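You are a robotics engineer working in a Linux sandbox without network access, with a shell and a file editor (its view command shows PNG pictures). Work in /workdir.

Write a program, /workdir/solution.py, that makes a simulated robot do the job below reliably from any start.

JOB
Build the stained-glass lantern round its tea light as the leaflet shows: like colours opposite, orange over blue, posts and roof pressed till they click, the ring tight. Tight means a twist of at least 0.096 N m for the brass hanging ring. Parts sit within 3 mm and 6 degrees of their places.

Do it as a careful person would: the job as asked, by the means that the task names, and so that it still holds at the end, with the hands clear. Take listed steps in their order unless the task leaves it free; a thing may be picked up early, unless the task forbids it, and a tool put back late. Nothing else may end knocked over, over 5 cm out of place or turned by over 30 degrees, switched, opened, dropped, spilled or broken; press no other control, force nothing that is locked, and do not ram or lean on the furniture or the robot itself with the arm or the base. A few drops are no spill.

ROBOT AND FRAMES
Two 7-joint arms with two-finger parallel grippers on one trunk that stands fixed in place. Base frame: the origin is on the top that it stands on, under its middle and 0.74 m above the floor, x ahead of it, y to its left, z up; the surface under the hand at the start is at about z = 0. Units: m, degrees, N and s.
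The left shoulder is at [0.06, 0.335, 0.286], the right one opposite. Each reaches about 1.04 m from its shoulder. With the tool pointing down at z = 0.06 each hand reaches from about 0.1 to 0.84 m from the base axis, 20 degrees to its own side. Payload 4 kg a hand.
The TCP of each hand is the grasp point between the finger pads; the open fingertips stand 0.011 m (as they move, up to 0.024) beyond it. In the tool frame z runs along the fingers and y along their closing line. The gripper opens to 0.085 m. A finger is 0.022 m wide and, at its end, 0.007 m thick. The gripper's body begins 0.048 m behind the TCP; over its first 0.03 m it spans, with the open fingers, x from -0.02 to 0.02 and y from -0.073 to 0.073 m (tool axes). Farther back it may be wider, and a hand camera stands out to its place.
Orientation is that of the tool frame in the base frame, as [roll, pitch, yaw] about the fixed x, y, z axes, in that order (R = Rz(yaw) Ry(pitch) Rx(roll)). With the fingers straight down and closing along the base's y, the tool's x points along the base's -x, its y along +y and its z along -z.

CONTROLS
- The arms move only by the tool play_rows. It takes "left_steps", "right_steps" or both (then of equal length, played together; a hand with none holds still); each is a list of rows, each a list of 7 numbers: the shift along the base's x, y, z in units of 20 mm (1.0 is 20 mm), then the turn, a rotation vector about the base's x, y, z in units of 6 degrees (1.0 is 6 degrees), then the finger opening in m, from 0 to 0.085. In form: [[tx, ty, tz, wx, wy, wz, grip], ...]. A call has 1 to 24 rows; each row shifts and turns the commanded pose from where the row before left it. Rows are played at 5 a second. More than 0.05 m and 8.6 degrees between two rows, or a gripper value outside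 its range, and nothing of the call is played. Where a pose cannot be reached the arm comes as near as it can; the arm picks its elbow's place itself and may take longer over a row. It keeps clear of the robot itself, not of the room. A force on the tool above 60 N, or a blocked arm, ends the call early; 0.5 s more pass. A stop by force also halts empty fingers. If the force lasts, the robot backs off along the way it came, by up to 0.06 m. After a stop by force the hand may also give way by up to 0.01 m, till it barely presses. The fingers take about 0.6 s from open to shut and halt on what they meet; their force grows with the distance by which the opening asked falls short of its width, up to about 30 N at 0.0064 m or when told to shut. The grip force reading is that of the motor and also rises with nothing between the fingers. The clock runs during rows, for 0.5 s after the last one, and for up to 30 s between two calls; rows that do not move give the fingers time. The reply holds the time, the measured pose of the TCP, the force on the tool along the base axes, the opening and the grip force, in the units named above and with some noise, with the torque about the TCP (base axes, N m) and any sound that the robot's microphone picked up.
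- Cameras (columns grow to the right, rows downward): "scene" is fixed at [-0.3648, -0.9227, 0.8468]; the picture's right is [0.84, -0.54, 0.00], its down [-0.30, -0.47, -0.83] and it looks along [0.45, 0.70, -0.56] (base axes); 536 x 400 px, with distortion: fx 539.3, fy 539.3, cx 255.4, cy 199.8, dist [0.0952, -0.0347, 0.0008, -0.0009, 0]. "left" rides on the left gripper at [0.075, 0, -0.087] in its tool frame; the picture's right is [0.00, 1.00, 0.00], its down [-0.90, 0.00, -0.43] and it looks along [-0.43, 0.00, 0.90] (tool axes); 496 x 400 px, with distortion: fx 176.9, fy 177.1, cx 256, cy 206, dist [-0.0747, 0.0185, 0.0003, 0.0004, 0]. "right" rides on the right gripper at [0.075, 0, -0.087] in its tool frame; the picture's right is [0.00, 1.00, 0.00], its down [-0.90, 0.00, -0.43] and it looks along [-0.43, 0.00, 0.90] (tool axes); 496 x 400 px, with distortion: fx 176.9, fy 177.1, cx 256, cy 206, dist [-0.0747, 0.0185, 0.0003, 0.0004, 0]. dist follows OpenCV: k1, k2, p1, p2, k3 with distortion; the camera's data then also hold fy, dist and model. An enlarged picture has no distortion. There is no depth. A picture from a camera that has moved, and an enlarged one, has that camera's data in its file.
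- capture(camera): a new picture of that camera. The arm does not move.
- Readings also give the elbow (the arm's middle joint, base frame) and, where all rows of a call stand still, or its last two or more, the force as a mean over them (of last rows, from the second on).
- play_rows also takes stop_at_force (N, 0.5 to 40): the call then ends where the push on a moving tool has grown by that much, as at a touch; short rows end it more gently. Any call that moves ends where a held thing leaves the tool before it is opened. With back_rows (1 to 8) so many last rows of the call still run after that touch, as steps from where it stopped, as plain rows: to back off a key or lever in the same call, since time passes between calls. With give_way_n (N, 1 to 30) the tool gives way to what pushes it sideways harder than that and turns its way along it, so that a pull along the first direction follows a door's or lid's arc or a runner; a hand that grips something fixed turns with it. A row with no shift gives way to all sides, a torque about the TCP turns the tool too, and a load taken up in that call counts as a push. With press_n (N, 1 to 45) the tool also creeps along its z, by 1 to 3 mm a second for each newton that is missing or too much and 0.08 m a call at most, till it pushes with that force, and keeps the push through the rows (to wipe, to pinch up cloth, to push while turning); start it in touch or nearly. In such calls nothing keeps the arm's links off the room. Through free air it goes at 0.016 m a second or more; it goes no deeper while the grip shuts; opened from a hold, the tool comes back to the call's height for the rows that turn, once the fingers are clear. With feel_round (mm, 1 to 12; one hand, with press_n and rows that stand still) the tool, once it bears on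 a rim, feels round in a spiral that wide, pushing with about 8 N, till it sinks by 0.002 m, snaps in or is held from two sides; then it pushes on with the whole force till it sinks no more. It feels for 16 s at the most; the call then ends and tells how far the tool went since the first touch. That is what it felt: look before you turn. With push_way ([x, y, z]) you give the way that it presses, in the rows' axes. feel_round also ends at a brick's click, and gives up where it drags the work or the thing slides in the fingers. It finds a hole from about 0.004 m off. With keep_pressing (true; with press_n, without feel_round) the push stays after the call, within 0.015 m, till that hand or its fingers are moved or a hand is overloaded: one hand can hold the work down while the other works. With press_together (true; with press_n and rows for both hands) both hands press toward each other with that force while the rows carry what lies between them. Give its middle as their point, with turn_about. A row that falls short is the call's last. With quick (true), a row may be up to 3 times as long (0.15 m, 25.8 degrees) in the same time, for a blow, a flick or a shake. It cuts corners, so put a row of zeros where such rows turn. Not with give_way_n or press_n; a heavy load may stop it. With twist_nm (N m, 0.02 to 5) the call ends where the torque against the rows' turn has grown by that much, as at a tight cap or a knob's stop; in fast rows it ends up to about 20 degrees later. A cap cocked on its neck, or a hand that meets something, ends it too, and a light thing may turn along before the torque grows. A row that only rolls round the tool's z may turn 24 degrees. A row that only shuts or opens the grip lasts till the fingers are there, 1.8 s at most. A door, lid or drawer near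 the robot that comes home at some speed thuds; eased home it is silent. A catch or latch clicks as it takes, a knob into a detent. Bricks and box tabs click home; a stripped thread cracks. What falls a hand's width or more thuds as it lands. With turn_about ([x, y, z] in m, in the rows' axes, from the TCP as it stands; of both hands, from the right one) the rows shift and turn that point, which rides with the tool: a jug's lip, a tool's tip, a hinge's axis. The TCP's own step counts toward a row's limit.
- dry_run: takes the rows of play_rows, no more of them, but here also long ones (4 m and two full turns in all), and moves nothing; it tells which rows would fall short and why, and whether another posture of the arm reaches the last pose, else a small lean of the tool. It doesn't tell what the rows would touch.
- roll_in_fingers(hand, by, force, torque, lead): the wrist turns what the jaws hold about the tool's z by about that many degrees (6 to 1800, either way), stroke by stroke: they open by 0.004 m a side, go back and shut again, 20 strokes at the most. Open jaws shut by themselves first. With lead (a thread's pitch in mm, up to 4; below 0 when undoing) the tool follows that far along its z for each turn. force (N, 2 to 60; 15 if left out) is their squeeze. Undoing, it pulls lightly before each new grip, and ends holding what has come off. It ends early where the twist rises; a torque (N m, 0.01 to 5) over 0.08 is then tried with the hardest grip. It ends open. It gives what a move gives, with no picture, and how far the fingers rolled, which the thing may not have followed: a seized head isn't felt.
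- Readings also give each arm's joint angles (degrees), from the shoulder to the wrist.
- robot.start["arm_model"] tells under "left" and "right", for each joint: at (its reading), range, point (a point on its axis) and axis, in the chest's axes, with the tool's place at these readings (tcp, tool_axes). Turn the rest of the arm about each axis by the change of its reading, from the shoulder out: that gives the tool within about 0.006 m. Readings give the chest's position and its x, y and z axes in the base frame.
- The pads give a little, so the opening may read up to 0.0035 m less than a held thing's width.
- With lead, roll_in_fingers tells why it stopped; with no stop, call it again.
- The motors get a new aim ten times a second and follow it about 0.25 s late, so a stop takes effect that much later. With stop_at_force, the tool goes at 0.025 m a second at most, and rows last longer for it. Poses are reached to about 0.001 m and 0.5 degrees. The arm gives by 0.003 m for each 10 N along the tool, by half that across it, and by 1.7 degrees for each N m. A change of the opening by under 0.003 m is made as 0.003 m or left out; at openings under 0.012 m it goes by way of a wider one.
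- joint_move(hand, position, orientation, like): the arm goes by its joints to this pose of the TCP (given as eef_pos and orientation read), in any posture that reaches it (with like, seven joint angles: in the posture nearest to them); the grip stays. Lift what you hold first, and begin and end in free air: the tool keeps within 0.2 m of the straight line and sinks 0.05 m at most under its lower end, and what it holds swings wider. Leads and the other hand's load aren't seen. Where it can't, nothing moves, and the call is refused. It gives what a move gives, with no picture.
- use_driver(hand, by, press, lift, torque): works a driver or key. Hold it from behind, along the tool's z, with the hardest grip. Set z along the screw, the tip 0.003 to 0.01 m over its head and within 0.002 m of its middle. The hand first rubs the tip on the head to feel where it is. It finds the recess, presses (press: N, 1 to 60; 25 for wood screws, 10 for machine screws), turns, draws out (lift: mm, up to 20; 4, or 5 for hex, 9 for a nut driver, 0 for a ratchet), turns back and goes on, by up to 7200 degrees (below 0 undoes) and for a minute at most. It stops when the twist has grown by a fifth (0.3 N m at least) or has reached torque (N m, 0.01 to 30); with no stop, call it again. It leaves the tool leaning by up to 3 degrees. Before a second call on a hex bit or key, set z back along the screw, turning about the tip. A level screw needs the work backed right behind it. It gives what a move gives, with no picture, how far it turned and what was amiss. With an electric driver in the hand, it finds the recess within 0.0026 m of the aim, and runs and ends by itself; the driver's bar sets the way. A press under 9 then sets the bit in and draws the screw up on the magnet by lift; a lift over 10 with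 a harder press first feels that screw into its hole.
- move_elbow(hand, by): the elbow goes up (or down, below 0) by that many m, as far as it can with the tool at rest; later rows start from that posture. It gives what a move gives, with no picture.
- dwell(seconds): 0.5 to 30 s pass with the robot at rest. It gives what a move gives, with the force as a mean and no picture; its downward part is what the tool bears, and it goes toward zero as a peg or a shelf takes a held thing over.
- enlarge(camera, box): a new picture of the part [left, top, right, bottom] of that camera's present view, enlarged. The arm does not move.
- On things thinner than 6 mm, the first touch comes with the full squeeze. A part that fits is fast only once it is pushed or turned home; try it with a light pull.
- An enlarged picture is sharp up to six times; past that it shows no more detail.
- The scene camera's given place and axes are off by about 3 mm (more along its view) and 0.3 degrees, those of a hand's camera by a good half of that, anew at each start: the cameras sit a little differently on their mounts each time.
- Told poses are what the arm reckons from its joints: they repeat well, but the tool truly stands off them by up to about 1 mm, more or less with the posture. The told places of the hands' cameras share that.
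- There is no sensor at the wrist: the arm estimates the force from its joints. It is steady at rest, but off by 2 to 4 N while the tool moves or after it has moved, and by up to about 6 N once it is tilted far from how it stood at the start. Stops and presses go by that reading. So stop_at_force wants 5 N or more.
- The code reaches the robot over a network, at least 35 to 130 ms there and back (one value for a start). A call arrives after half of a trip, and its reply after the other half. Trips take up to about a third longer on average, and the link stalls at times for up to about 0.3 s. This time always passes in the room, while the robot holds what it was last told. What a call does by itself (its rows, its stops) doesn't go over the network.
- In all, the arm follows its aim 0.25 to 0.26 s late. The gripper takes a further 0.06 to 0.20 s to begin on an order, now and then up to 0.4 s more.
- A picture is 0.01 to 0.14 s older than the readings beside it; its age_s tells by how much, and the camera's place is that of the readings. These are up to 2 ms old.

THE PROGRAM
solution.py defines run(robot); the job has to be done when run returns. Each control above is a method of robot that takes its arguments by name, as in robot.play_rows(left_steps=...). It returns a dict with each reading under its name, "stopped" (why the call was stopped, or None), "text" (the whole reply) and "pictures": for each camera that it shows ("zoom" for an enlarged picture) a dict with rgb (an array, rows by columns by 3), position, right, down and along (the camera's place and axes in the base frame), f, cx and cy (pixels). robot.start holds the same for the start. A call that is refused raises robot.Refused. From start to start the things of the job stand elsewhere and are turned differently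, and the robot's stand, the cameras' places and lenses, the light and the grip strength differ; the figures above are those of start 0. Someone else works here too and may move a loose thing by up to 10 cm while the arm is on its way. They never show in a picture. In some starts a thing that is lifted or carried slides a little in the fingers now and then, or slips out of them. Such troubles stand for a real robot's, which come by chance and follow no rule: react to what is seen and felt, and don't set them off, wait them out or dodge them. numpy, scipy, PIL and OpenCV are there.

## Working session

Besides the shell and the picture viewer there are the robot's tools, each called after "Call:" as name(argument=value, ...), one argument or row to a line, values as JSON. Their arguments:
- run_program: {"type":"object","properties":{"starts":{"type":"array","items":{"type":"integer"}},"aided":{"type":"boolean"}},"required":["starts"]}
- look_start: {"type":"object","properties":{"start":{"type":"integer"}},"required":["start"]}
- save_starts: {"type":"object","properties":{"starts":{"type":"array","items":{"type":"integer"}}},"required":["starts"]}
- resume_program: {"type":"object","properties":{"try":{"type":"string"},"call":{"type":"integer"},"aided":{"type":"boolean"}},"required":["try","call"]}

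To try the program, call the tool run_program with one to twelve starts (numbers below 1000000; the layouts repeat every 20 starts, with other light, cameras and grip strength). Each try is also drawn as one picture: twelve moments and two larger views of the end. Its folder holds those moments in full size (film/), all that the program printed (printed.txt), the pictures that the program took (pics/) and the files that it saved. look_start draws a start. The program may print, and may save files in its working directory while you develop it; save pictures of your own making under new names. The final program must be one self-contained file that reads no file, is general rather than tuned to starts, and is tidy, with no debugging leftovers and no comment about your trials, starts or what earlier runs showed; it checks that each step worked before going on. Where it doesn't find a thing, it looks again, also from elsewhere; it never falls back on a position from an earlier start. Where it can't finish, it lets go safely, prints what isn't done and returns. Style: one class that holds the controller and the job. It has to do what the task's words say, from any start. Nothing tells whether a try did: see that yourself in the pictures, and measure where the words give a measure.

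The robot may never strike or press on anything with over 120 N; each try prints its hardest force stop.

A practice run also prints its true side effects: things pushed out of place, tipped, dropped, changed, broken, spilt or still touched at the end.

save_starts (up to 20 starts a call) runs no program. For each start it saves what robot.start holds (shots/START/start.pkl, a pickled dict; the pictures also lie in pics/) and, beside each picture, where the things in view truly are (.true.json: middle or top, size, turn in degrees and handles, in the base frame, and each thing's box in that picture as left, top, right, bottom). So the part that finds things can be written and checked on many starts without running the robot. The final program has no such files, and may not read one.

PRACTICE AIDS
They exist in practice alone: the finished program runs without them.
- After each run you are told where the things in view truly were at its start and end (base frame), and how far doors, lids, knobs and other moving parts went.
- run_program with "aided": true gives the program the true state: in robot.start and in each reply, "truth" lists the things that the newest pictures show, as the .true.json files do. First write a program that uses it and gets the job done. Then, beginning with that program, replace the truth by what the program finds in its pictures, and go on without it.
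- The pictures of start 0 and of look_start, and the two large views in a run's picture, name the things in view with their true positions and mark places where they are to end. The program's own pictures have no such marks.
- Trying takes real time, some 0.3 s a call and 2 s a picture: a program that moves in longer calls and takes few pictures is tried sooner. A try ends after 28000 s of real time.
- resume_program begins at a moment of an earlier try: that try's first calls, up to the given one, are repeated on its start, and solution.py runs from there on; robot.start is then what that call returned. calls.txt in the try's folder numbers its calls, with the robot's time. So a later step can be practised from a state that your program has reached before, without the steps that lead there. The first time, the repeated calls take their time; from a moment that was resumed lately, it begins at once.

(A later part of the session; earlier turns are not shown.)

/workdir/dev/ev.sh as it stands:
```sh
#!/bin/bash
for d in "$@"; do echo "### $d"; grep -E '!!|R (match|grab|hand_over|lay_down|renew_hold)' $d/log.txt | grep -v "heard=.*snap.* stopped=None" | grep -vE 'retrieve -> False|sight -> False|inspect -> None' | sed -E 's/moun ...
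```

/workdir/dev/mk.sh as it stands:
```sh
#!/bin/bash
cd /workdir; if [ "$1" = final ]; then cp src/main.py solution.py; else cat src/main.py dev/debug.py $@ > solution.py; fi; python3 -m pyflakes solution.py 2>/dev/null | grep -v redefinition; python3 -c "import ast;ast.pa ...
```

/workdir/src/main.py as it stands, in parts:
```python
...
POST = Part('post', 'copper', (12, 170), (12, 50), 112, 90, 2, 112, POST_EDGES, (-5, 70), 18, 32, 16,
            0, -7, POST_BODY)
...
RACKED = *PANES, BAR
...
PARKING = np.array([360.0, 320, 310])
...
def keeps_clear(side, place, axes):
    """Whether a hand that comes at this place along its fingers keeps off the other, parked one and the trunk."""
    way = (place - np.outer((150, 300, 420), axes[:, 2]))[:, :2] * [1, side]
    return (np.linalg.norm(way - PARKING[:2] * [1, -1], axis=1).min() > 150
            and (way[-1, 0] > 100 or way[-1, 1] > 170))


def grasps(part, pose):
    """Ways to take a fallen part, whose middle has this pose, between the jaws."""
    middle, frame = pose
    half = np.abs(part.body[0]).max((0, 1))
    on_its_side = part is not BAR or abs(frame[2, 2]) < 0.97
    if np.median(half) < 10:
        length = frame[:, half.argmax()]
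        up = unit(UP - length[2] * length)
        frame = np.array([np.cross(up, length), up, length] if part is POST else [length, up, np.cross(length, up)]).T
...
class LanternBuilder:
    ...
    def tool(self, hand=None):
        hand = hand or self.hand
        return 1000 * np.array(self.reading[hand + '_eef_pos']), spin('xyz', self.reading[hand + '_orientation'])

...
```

```bash
cd /workdir; grep -n -A14 'match022' runs/030_start8/log.txt | cut -c1-220; grep -n -A14 'match032' runs/030_start8/log.txt | cut -c1-220; W=190 dev/ev.sh runs/030_start10 runs/030_start9 | grep -vE 'orange pane \[0.213|glazing' | head -50
```

```text
80:  R match022 q 1.36 at [326.25  99.22  24.  ] tilt 95 yaw -87 | truth white tea light [0.321, 0.2, 0.023] yaw -90.0 tilt 0
81-    #81 t152.4 retrieve/grab_somehow/grab l n24 tcp [337.5 180.7 182.5]  F[0.8, -2.3, -2.2] Tz -0.2 op 41.5 J [-23  16 -27 126 -31  46  18] Ez 692
82-    #82 t153.6 retrieve/grab_somehow/grab l n3 tcp [336.5 180.2 171.8]  F[0.7, -2.9, -1.6] Tz 0.02 op 41.5 J [-22  17 -27 127 -31  44  19] Ez 689
83-    #83 t159.0 retrieve/grab_somehow/grab l n24 tcp [330.6 124.6  70.6]  F[0.1, -2.9, -2.5] Tz 0.13 op 41.5 J [-14  37 -34 133 -38  15  22] Ez 625
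84-    #84 t160.4 retrieve/grab_somehow/grab l n4 tcp [329.  115.4  53.6]  F[1.2, -3.4, -3.4] Tz -0.05 op 41.5 J [-13  41 -35 133 -38  11  22] Ez 606
85-    #85 t162.3 retrieve/grab_somehow/grab l n9 tcp [328.8 112.3  47.8]  F[-0.1, -4.3, -1.2] Tz -0.19 op 41.5 J [-13  42 -36 133 -39   9  22] Ez 601
86-    #86 t163.5 retrieve/grab_somehow/grab/set_grip l n1 tcp [328.8 112.3  47.8]  F[0.4, -4.5, -2.6] Tz -0.16 op 20.8 J [-13  42 -36 133 -39   9  22] Ez 600
87-    #87 t164.7 retrieve/grab_somehow/grab/set_grip l n1 tcp [328.9 112.4  47.9]  F[0.4, -4.4, -2.6] Tz -0.16 op 41.5 J [-13  42 -36 133 -39   9  22] Ez 600
88-    #88 t167.7 retrieve/grab_somehow/grab l n12 tcp [338.5 179.7 237.5]  F[0.1, -1.8, -2.9] Tz -0.01 op 41.5 J [-24   9 -28 120 -29  58  12] Ez 702
89-  R grab -> False: cost 1.1 left at [326.25  99.22  24.  ] z [-0.07 -0.48 -0.88] y [ 0.04 -0.88  0.48] x [ 1.    0.   -0.08] w 29 proper True
90-  !! #88 step 18 retrieve -> False
91-  R retrieve -> False #88 t 167.7
92-    #89 t173.2 survey/travel l n24 tcp [310.7 156.7 307.8]  F[1.3, -1.0, -3.4] Tz -0.07 op 29.5 J [-16  31 -66  90  10  95 105] Ez 648
93-    #90 t175.0 survey/travel l n6 tcp [301.7 149.1 307.9]  F[1.4, -1.7, -2.5] Tz -0.07 op 29.5 J [-20  35 -76  91  13  94 121] Ez 635
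94-    #92 t177.3 survey/use/park l n8 tcp [359.3 320.2 309.8]  F[0.3, -2.7, -2.0] Tz 0.0 op 29.5 J [ -70   27 -100  105   27   82  144] Ez 662
110:  R match032 q 1.38 at [327.35  97.66  22.63] tilt 112 yaw -84 | truth white tea light [0.321, 0.2, 0.023] yaw -90.0 tilt 0
111-    #112 t211.4 retrieve/grab_somehow/grab l n24 tcp [387.5 108.2 182.2]  F[0.3, -2.1, -2.3] Tz -0.09 op 41.8 J [ 12  32 -19  93  -5  71 -24] Ez 644
112-    #113 t212.8 retrieve/grab_somehow/grab l n4 tcp [386.8 116.1 171.6]  F[-0.5, -3.2, -2.4] Tz 0.09 op 41.8 J [ 11  33 -17  94  -6  70 -28] Ez 640
113-    #114 t218.2 retrieve/grab_somehow/grab l n24 tcp [343.7 102.   61.8]  F[0.3, -1.0, -2.8] Tz 0.21 op 41.8 J [ 14  42 -18 106  -6  50 -29] Ez 602
114-    #115 t219.2 retrieve/grab_somehow/grab l n2 tcp [340.2 100.3  52.4]  F[0.5, -2.2, -3.7] Tz -0.08 op 41.8 J [ 14  42 -18 107  -6  48 -29] Ez 598
115-    #116 t221.7 retrieve/grab_somehow/grab l n9 tcp [335.9  99.   42.1]  F[-0.6, -2.1, -2.1] Tz 0.06 op 41.8 J [ 14  44 -18 108  -6  46 -29] Ez 592
116-    #117 t222.9 retrieve/grab_somehow/grab/set_grip l n1 tcp [336.3  99.4  42.5]  F[0.8, -0.8, -1.1] Tz 0.23 op 21.1 J [ 14  43 -18 108  -6  46 -29] Ez 593
117-    #118 t224.1 retrieve/grab_somehow/grab/set_grip l n1 tcp [336.2  99.2  41.9]  F[-0.9, -1.9, -1.9] Tz 0.19 op 41.8 J [ 15  44 -18 108  -6  46 -29] Ez 592
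118-    #119 t227.2 retrieve/grab_somehow/grab l n12 tcp [387.3 115.8 237.2]  F[-0.1, -2.0, -4.1] Tz -0.2 op 41.8 J [ 10  29 -18  88  -7  81 -30] Ez 656
119-  R grab -> False: cost -0.3 left at [327.35  97.66  22.63] z [-0.37 -0.12 -0.92] y [ 0.1  -0.99  0.09] x [ 0.93  0.06 -0.37] w 29 proper True
120-  !! #119 step 18 retrieve -> False
121-  R retrieve -> False #119 t 227.2
122-    #120 t232.6 survey/travel l n24 tcp [348.1 264.1 307.6]  F[1.2, -2.3, -1.6] Tz 0.07 op 30.1 J [-31  19 -58  95  12  90 122] Ez 685
123-    #121 t234.6 survey/travel l n7 tcp [331.5 330.1 307.7]  F[0.4, -0.4, -4.2] Tz 0.13 op 30.1 J [-44  27 -65  94  14  98 155] Ez 664
124-    #123 t237.0 survey/use/park l n7 tcp [360.1 320.2 309.6]  F[0.4, -2.5, -1.8] Tz 0.04 op 30.1 J [-75   9 -85 105  10  74 167] Ez 702
### runs/030_start10
 !! DROP cycle 0 #47
 R grab -> True: cost 0.9 left at [ 241.42 -209.36 47.72] z [-0. 0.03 -1. ] w 7 proper False
 R lay_down -> [326. 135. 27.2] #77 t 149.7
 R match022 q 1.13 at [390.87 123.55 5.05] tilt 149 yaw 86 | truth short orange pane [0.352, 0.12, 0.017] yaw -178.0 tilt 90
 R grab -> None: cost 0.8 left at [387.79 128.51 14.69] z [ 0.27 0.02 -0.96] w 7 proper False
 R grab -> None: cost 1.3 left at [390.87 123.55 5.05] z [ 0.27 0.02 -0.96] w 7 proper False
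 R grab -> None: cost 0.8 left at [387.79 128.51 14.69] z [ 0.27 0.02 -0.96] w 7 proper False
 R grab -> None: cost 1.3 left at [390.87 123.55 5.05] z [ 0.27 0.02 -0.96] w 7 proper False
 R match028 q 1.14 at [390.76 119.13 2.86] tilt 153 yaw -83 | truth short orange pane [0.352, 0.121, 0.017] yaw -178.0 tilt 90
 R grab -> None: cost 0.7 left at [388.13 114.8 12.94] z [ 0.26 0. -0.97] w 7 proper False
 R grab -> None: cost 3.3 right at [388.13 114.8 12.94] z [-0.04 0.37 -0.93] w 29 proper False
 R grab -> None: cost 0.7 left at [388.13 114.8 12.94] z [ 0.26 0. -0.97] w 7 proper False
 R grab -> None: cost 3.3 right at [388.13 114.8 12.94] z [-0.04 0.37 -0.93] w 29 proper False
 R match037 q 1.13 at [391.07 118.57 2.58] tilt 155 yaw -84 | truth short orange pane [0.352, 0.12, 0.017] yaw -178.0 tilt 90
 R grab -> None: cost 3.0 left at [388.29 114.64 12.78] z [-0.03 0.48 -0.88] w 7 proper False
 R grab -> None: cost 3.0 left at [393.85 122.51 -7.61] z [ 0.01 0. -1. ] w 7 proper False
 R grab -> None: cost 3.0 left at [388.29 114.64 12.78] z [-0.29 0.29 -0.91] w 29 proper False
 R grab -> None: cost 3.0 left at [388.29 114.64 12.78] z [-0.02 -0.48 -0.88] w 7 proper False
 R match059 q 1.16 at [295.14 211.64 28.65] tilt 91 yaw 131 | truth white tea light [0.321, 0.199, 0.023] yaw -91.0 tilt 0
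 R grab -> True: cost 1.2 left at [295.14 211.64 28.65] z [-0.01 -0.01 -1. ] w 41 proper False
 R lay_down -> [344. 240. 27.2] #330 t 736.5
 R match062 q 1.31 at [346.38 232.33 22.77] tilt 109 yaw 94 | truth white tea light [0.321, 0.199, 0.023] yaw -90.0 tilt 0
 !! #354 t795.5 step 18 fetch/retrieve/grab_somehow/grab/set_grip clicks=0 stopped=stopped in row 1 (left hand): the held thing left the tool
 R grab -> False: cost -0.3 left at [346.38 232.33 22.77] z [-0.31 -0.14 -0.94] w 29 proper True
 R match073 q 1.13 at [390.69 118.25 2.72] tilt 152 yaw -85 | truth short orange pane [0.352, 0.12, 0.017] yaw -178.0 tilt 90
 R grab -> None: cost 3.5 right at [390.69 118.25 2.72] z [-0.03 0.48 -0.87] w 7 proper False
 R grab -> None: cost 0.7 right at [387.96 113.79 12.71] z [ 0.26 -0. -0.97] w 7 proper False
 R grab -> None: cost 3.4 right at [387.96 113.79 12.71] z [-0.04 0.38 -0.92] w 29 proper False
 R grab -> None: cost 3.5 left at [390.69 118.25 2.72] z [-0.04 -0.48 -0.87] w 7 proper False
 R match082 q 1.32 at [348.49 230.42 23.29] tilt 109 yaw 109 | truth white tea light [0.32, 0.198, 0.023] yaw -90.0 tilt 0
 R grab -> False: cost -0.2 left at [348.49 230.42 23.29] z [-0.27 -0.22 -0.94] w 29 proper True
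### runs/030_start9
 !! DROP cycle 0 #47
 R grab -> True: cost 1.0 left at [ 240.59 -208.14 47.74] z [-0. 0.05 -1. ] w 7 proper False
 R lay_down -> [326. 135. 26.6] #77 t 148.1
 R match022 q 1.11 at [390.83 119.83 3.14] tilt 152 yaw 99 | truth short orange pane [0.352, 0.119, 0.017] yaw -175.0 tilt 90
 R grab -> None: cost 0.8 left at [388.34 115.26 13.14] z [ 0.26 0.01 -0.96] w 7 proper False
 R grab -> None: cost 1.3 left at [390.83 119.83 3.14] z [ 0.26 0.01 -0.96] w 7 proper False
 R grab -> None: cost 3.3 right at [388.34 115.26 13.14] z [-0.06 0.38 -0.92] w 29 proper False
 R grab -> None: cost 0.8 left at [388.34 115.26 13.14] z [ 0.26 0.01 -0.96] w 7 proper False
 R match029 q 1.13 at [291.25 257.84 23.02] tilt 107 yaw 174 | truth white tea light [0.32, 0.2, 0.023] yaw -90.0 tilt 0
 !! #156 t344.5 step 18 fetch/retrieve/grab_somehow/grab/set_grip clicks=0 stopped=stopped in row 1 (left hand): the held thing left the tool
 !! #159 step 18 grab -> False
 R grab -> False: cost 2.3 left at [291.25 257.84 23.02] z [-0.29 -0.26 -0.92] w 41 proper False
 R match038 q 1.36 at [289.37 259.99 21.76] tilt 102 yaw 174 | truth white tea light [0.32, 0.2, 0.023] yaw -90.0 tilt 0
 R grab -> True: cost 0.9 left at [289.37 259.99 21.76] z [-0.16 -0.19 -0.97] w 29 proper False
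 R lay_down -> [350. 80. 26.6] #220 t 489.8
 R match041 q 1.11 at [389.16 122.97 8.63] tilt 139 yaw -77 | truth short orange pane [0.352, 0.119, 0.017] yaw -175.0 tilt 90
 R grab -> None: cost 2.2 left at [387.07 115.87 17.13] z [ 0.21 0.5 -0.84] w 7 proper False
```

View /workdir/runs/030_start8/match022.png

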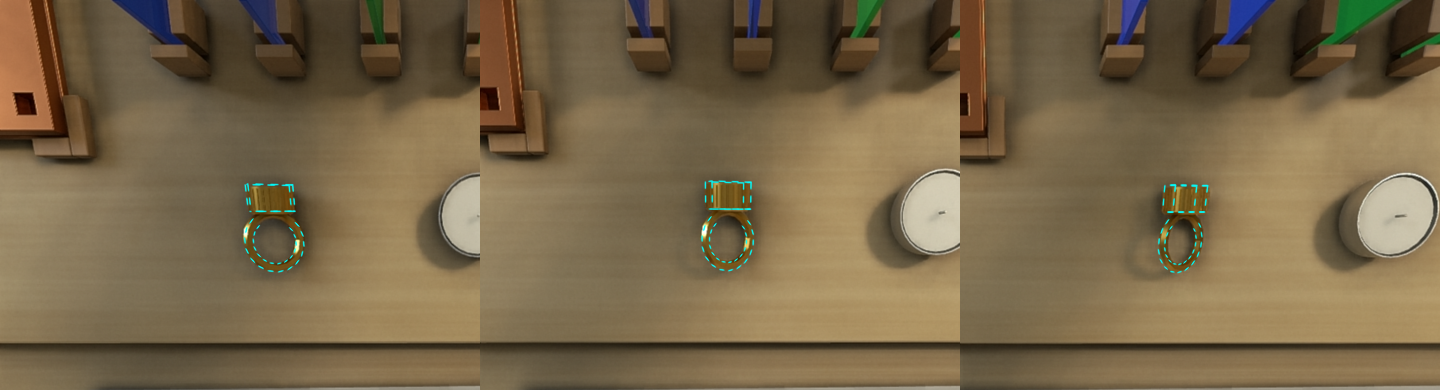

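```bash
cd /workdir; diff src/main_v7.py src/main.py
```

```text
140a141,146
> def hoop(outer, inner, z):
>     """The same for the rims of a flat hoop that stands along x."""
>     circle = arc(1, 0, -50, 230, 14) @ spin('x', 90).T
>     return joined(outer * circle, inner * circle) + (0, 0, z), joined(circle, -circle).mean(1)
> 
> 
292c298,299
<         on_silhouette = np.sign(np.einsum('ni,nij->nj', view['camera'][0] - places, axes)) @ outward.T == 0
---
>         facing = np.sign(np.einsum('ni,nij->nj', view['camera'][0] - places, axes))
>         on_silhouette = facing @ np.trunc(outward).T == 0
364a372
> RING_BODY = tuple(map(joined, boxes(((10.4, 3.5, 6), (0, 0, -14.5))), hoop(14.5, 10.5, 6)))
388,389c396,397
< RING = Part('ring', 'yellow', (20, 45), (16, 32), 14, 180, 0, 41, RING_EDGES, (0, 5), 0, 45, 21, 160.3, 158.7)
< LOOP = RING._replace(tips=(0, NUT_HEIGHT + 3), opening=14)
---
> RING = Part('ring', 'yellow', (20, 45), (16, 32), 14, 180, 0, 41, RING_EDGES, (0, 5), 0, 45, 21,
>             160.3, 158.7, RING_BODY)
479a488,494
> def keeps_clear(side, place, axes):
>     """Whether a hand that comes at this place along its fingers keeps off the other, parked one and the trunk."""
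>     way = (place - np.outer((150, 300, 420), axes[:, 2]))[:, :2] * [1, side]
>     return (np.linalg.norm(way - PARKING[:2] * [1, -1], axis=1).min() > 150
>             and (way[-1, 0] > 100 or way[-1, 1] > 170))
> 
> 
502c517
<             proper = (axis == 0 and lean == square and not roll and axes[:, 0] @ frame[:, 2] * (part is POST) >= 0
---
>             proper = (axis == 0 and lean == square and not roll and (part in RACKED or axes[:, 0] @ frame[:, 2] > 0)
511,512c526
<                 from_other_hand = np.linalg.norm((place - 150 * axes[:, 2] - PARKING * [1, -side, 1])[:2])
<                 if 262 < stretch < 680 and turn < 145 and from_other_hand > 150:
---
>                 if 262 < stretch < 680 and turn < 145 and keeps_clear(side, place, axes):
956c970
<         """Stands the held post or pane on a clear spot, which tells how far it hangs down.
---
>         """Stands the held part on a clear spot, which tells how far it hangs down.
958c972
<         A pane also rights itself there between the opened fingers."""
---
>         All but a post also right themselves there between the opened fingers."""
986,993d999
<     def move_by_loop(self, pose):
<         """Takes a ring whose nut can't be got at by its loop to a clear spot."""
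<         self.grip[self.hand] = LOOP.opening
<         if self.close_on(LOOP, pose):
<             self.lay_down()
<         else:
<             self.let_go(LOOP)
< 
1012c1018
<         if np.linalg.norm(self.aim[self.hand][0] - deepest[0]) < 12 + 11 * abs(grasp.axes[2, 0]):
---
>         if np.linalg.norm(self.tool()[0] - deepest[0]) < 12 + 11 * abs(grasp.axes[2, 0]):
1070c1076
<             if part in RACKED and abs(pose[1][2, 0]) < 0.09 and (part is BAR or abs(pose[1][2, 2]) > 0.99):
---
>             if abs(pose[1][2, 0]) < 0.09 if part is BAR else part is not POST and abs(pose[1][2, 2]) > 0.985:
1094,1095d1099
<                 if pose and part is RING and misses > 1:
<                     self.move_by_loop(pose)
```

```bash
cd /workdir; ls runs | sed 's/_.*//' | uniq -c | tr '\n' ' '; echo; for d in runs/*; do [ -f $d/log.txt ] || continue; grep -q 'DROP' $d/log.txt && continue; grep -H 'left the tool' $d/log.txt | sed -E 's/runs\///; s/\/log.txt: +!!//; s/stopped=stopped in//; s/: the held.*//; s/mount_part\///' | cut -c1-170; done; head -5 runs/028_start200/calls.txt; grep -c . runs/028_start200/calls.txt
```

```text
      1 002       1 003       1 004       1 005       1 006       1 007       1 008       1 009       6 010       1 011       1 012       4 013       1 014       1 015       1 016       4 017       4 018       4 019       4 020       8 021       1 022       1 023      12 024      12 025       1 026      12 027      12 028      12 029      12 030 
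017_start2 #109 t138.8 step 2 place/sight/travel heard=None clicks=1  row 4 (right hand)
017_start7 #454 t561.0 step 14 place/insert/line_up heard=None clicks=4  row 2 (right hand)
019_start4 #119 t203.2 step 0 fetch/retrieve/hand_over heard=thud clicks=0  row 8 (left hand)
024_start16 #238 t318.0 step 6 place/sight/travel heard=None clicks=4  row 4 (left hand)
024_start16 #650 t830.3 step 18 fetch/pick/take_up heard=None clicks=5  row 6 (left hand)
024_start18 #115 t159.6 step 2 place/sight/travel heard=None clicks=1  row 4 (right hand)
024_start18 #509 t765.9 step 4 fetch/retrieve/grab heard=None clicks=3  row 7 (left hand)
024_start9 #431 t604.4 step 13 place/sight/travel heard=None clicks=4  row 3 (right hand)
028_start211 #527 t692.4 step 17 place/sight/travel heard=None clicks=4  row 4 (right hand)
1 2.0 s play_rows
2 2.1 s enlarge
3 2.3 s enlarge
4 7.0 s play_rows
5 9.4 s play_rows
736
```

```bash
cd /workdir; cp src/main.py src/main_v8_ring.py; cp src/main_v7.py src/main.py
python3 - <<'E'
p='src/main.py'; s=open(p).read()
def rep(a,b):
    global s
    assert s.count(a)==1,a
    s=s.replace(a,b)
rep('''def grasps(part, pose):''','''def keeps_clear(side, place, axes):
    """Whether a hand that comes at this place along its fingers keeps off the other, parked one and the trunk."""
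    way = (place - np.outer((150, 300, 420), axes[:, 2]))[:, :2] * [1, side]
    return (np.linalg.norm(way - PARKING[:2] * [1, -1], axis=1).min() > 150
            and (way[-1, 0] > 100 or way[-1, 1] > 170))


def grasps(part, pose):''')
rep('''                from_other_hand = np.linalg.norm((place - 150 * axes[:, 2] - PARKING * [1, -side, 1])[:2])
                if 262 < stretch < 680 and turn < 145 and from_other_hand > 150:''','''                if 262 < stretch < 680 and turn < 145 and keeps_clear(side, place, axes):''')
rep('''np.linalg.norm(self.aim[self.hand][0] - deepest[0]) < 12''','''np.linalg.norm(self.tool()[0] - deepest[0]) < 12''')
rep('''(part is POST) >= 0''','''(part is POST) >= 0''')
rep('''axes[:, 0] @ frame[:, 2] * (part is POST) >= 0''','''(part in RACKED or axes[:, 0] @ frame[:, 2] > 0)''')
open(p,'w').write(s)
E
diff src/main_v7.py src/main.py; awk 'length>120' src/main.py; dev/mk.sh; grep -E '!!' runs/024_start16/log.txt | cut -c1-170 | tail; cat runs/024_start16/printed.txt
```

```text
479a480,486
> def keeps_clear(side, place, axes):
>     """Whether a hand that comes at this place along its fingers keeps off the other, parked one and the trunk."""
>     way = (place - np.outer((150, 300, 420), axes[:, 2]))[:, :2] * [1, side]
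>     return (np.linalg.norm(way - PARKING[:2] * [1, -1], axis=1).min() > 150
>             and (way[-1, 0] > 100 or way[-1, 1] > 170))
> 
> 
502c509
<             proper = (axis == 0 and lean == square and not roll and axes[:, 0] @ frame[:, 2] * (part is POST) >= 0
---
>             proper = (axis == 0 and lean == square and not roll and (part in RACKED or axes[:, 0] @ frame[:, 2] > 0)
511,512c518
<                 from_other_hand = np.linalg.norm((place - 150 * axes[:, 2] - PARKING * [1, -side, 1])[:2])
<                 if 262 < stretch < 680 and turn < 145 and from_other_hand > 150:
---
>                 if 262 < stretch < 680 and turn < 145 and keeps_clear(side, place, axes):
1012c1018
<         if np.linalg.norm(self.aim[self.hand][0] - deepest[0]) < 12 + 11 * abs(grasp.axes[2, 0]):
---
>         if np.linalg.norm(self.tool()[0] - deepest[0]) < 12 + 11 * abs(grasp.axes[2, 0]):
  !! #706 step 18 close_on -> False
  !! #708 step 18 pick -> False
  !! #723 step 18 close_on -> False
  !! #725 step 18 pick -> False
  !! #741 step 18 close_on -> False
  !! #743 step 18 pick -> False
  !! #758 step 18 close_on -> False
  !! #760 step 18 pick -> False
  !! #776 step 18 close_on -> False
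  !! #778 step 18 pick -> False
Stopped: no ring could be found and picked up.
Not done: ring.
t 1091.3 calls 780 pictures 176 clicks 5
```

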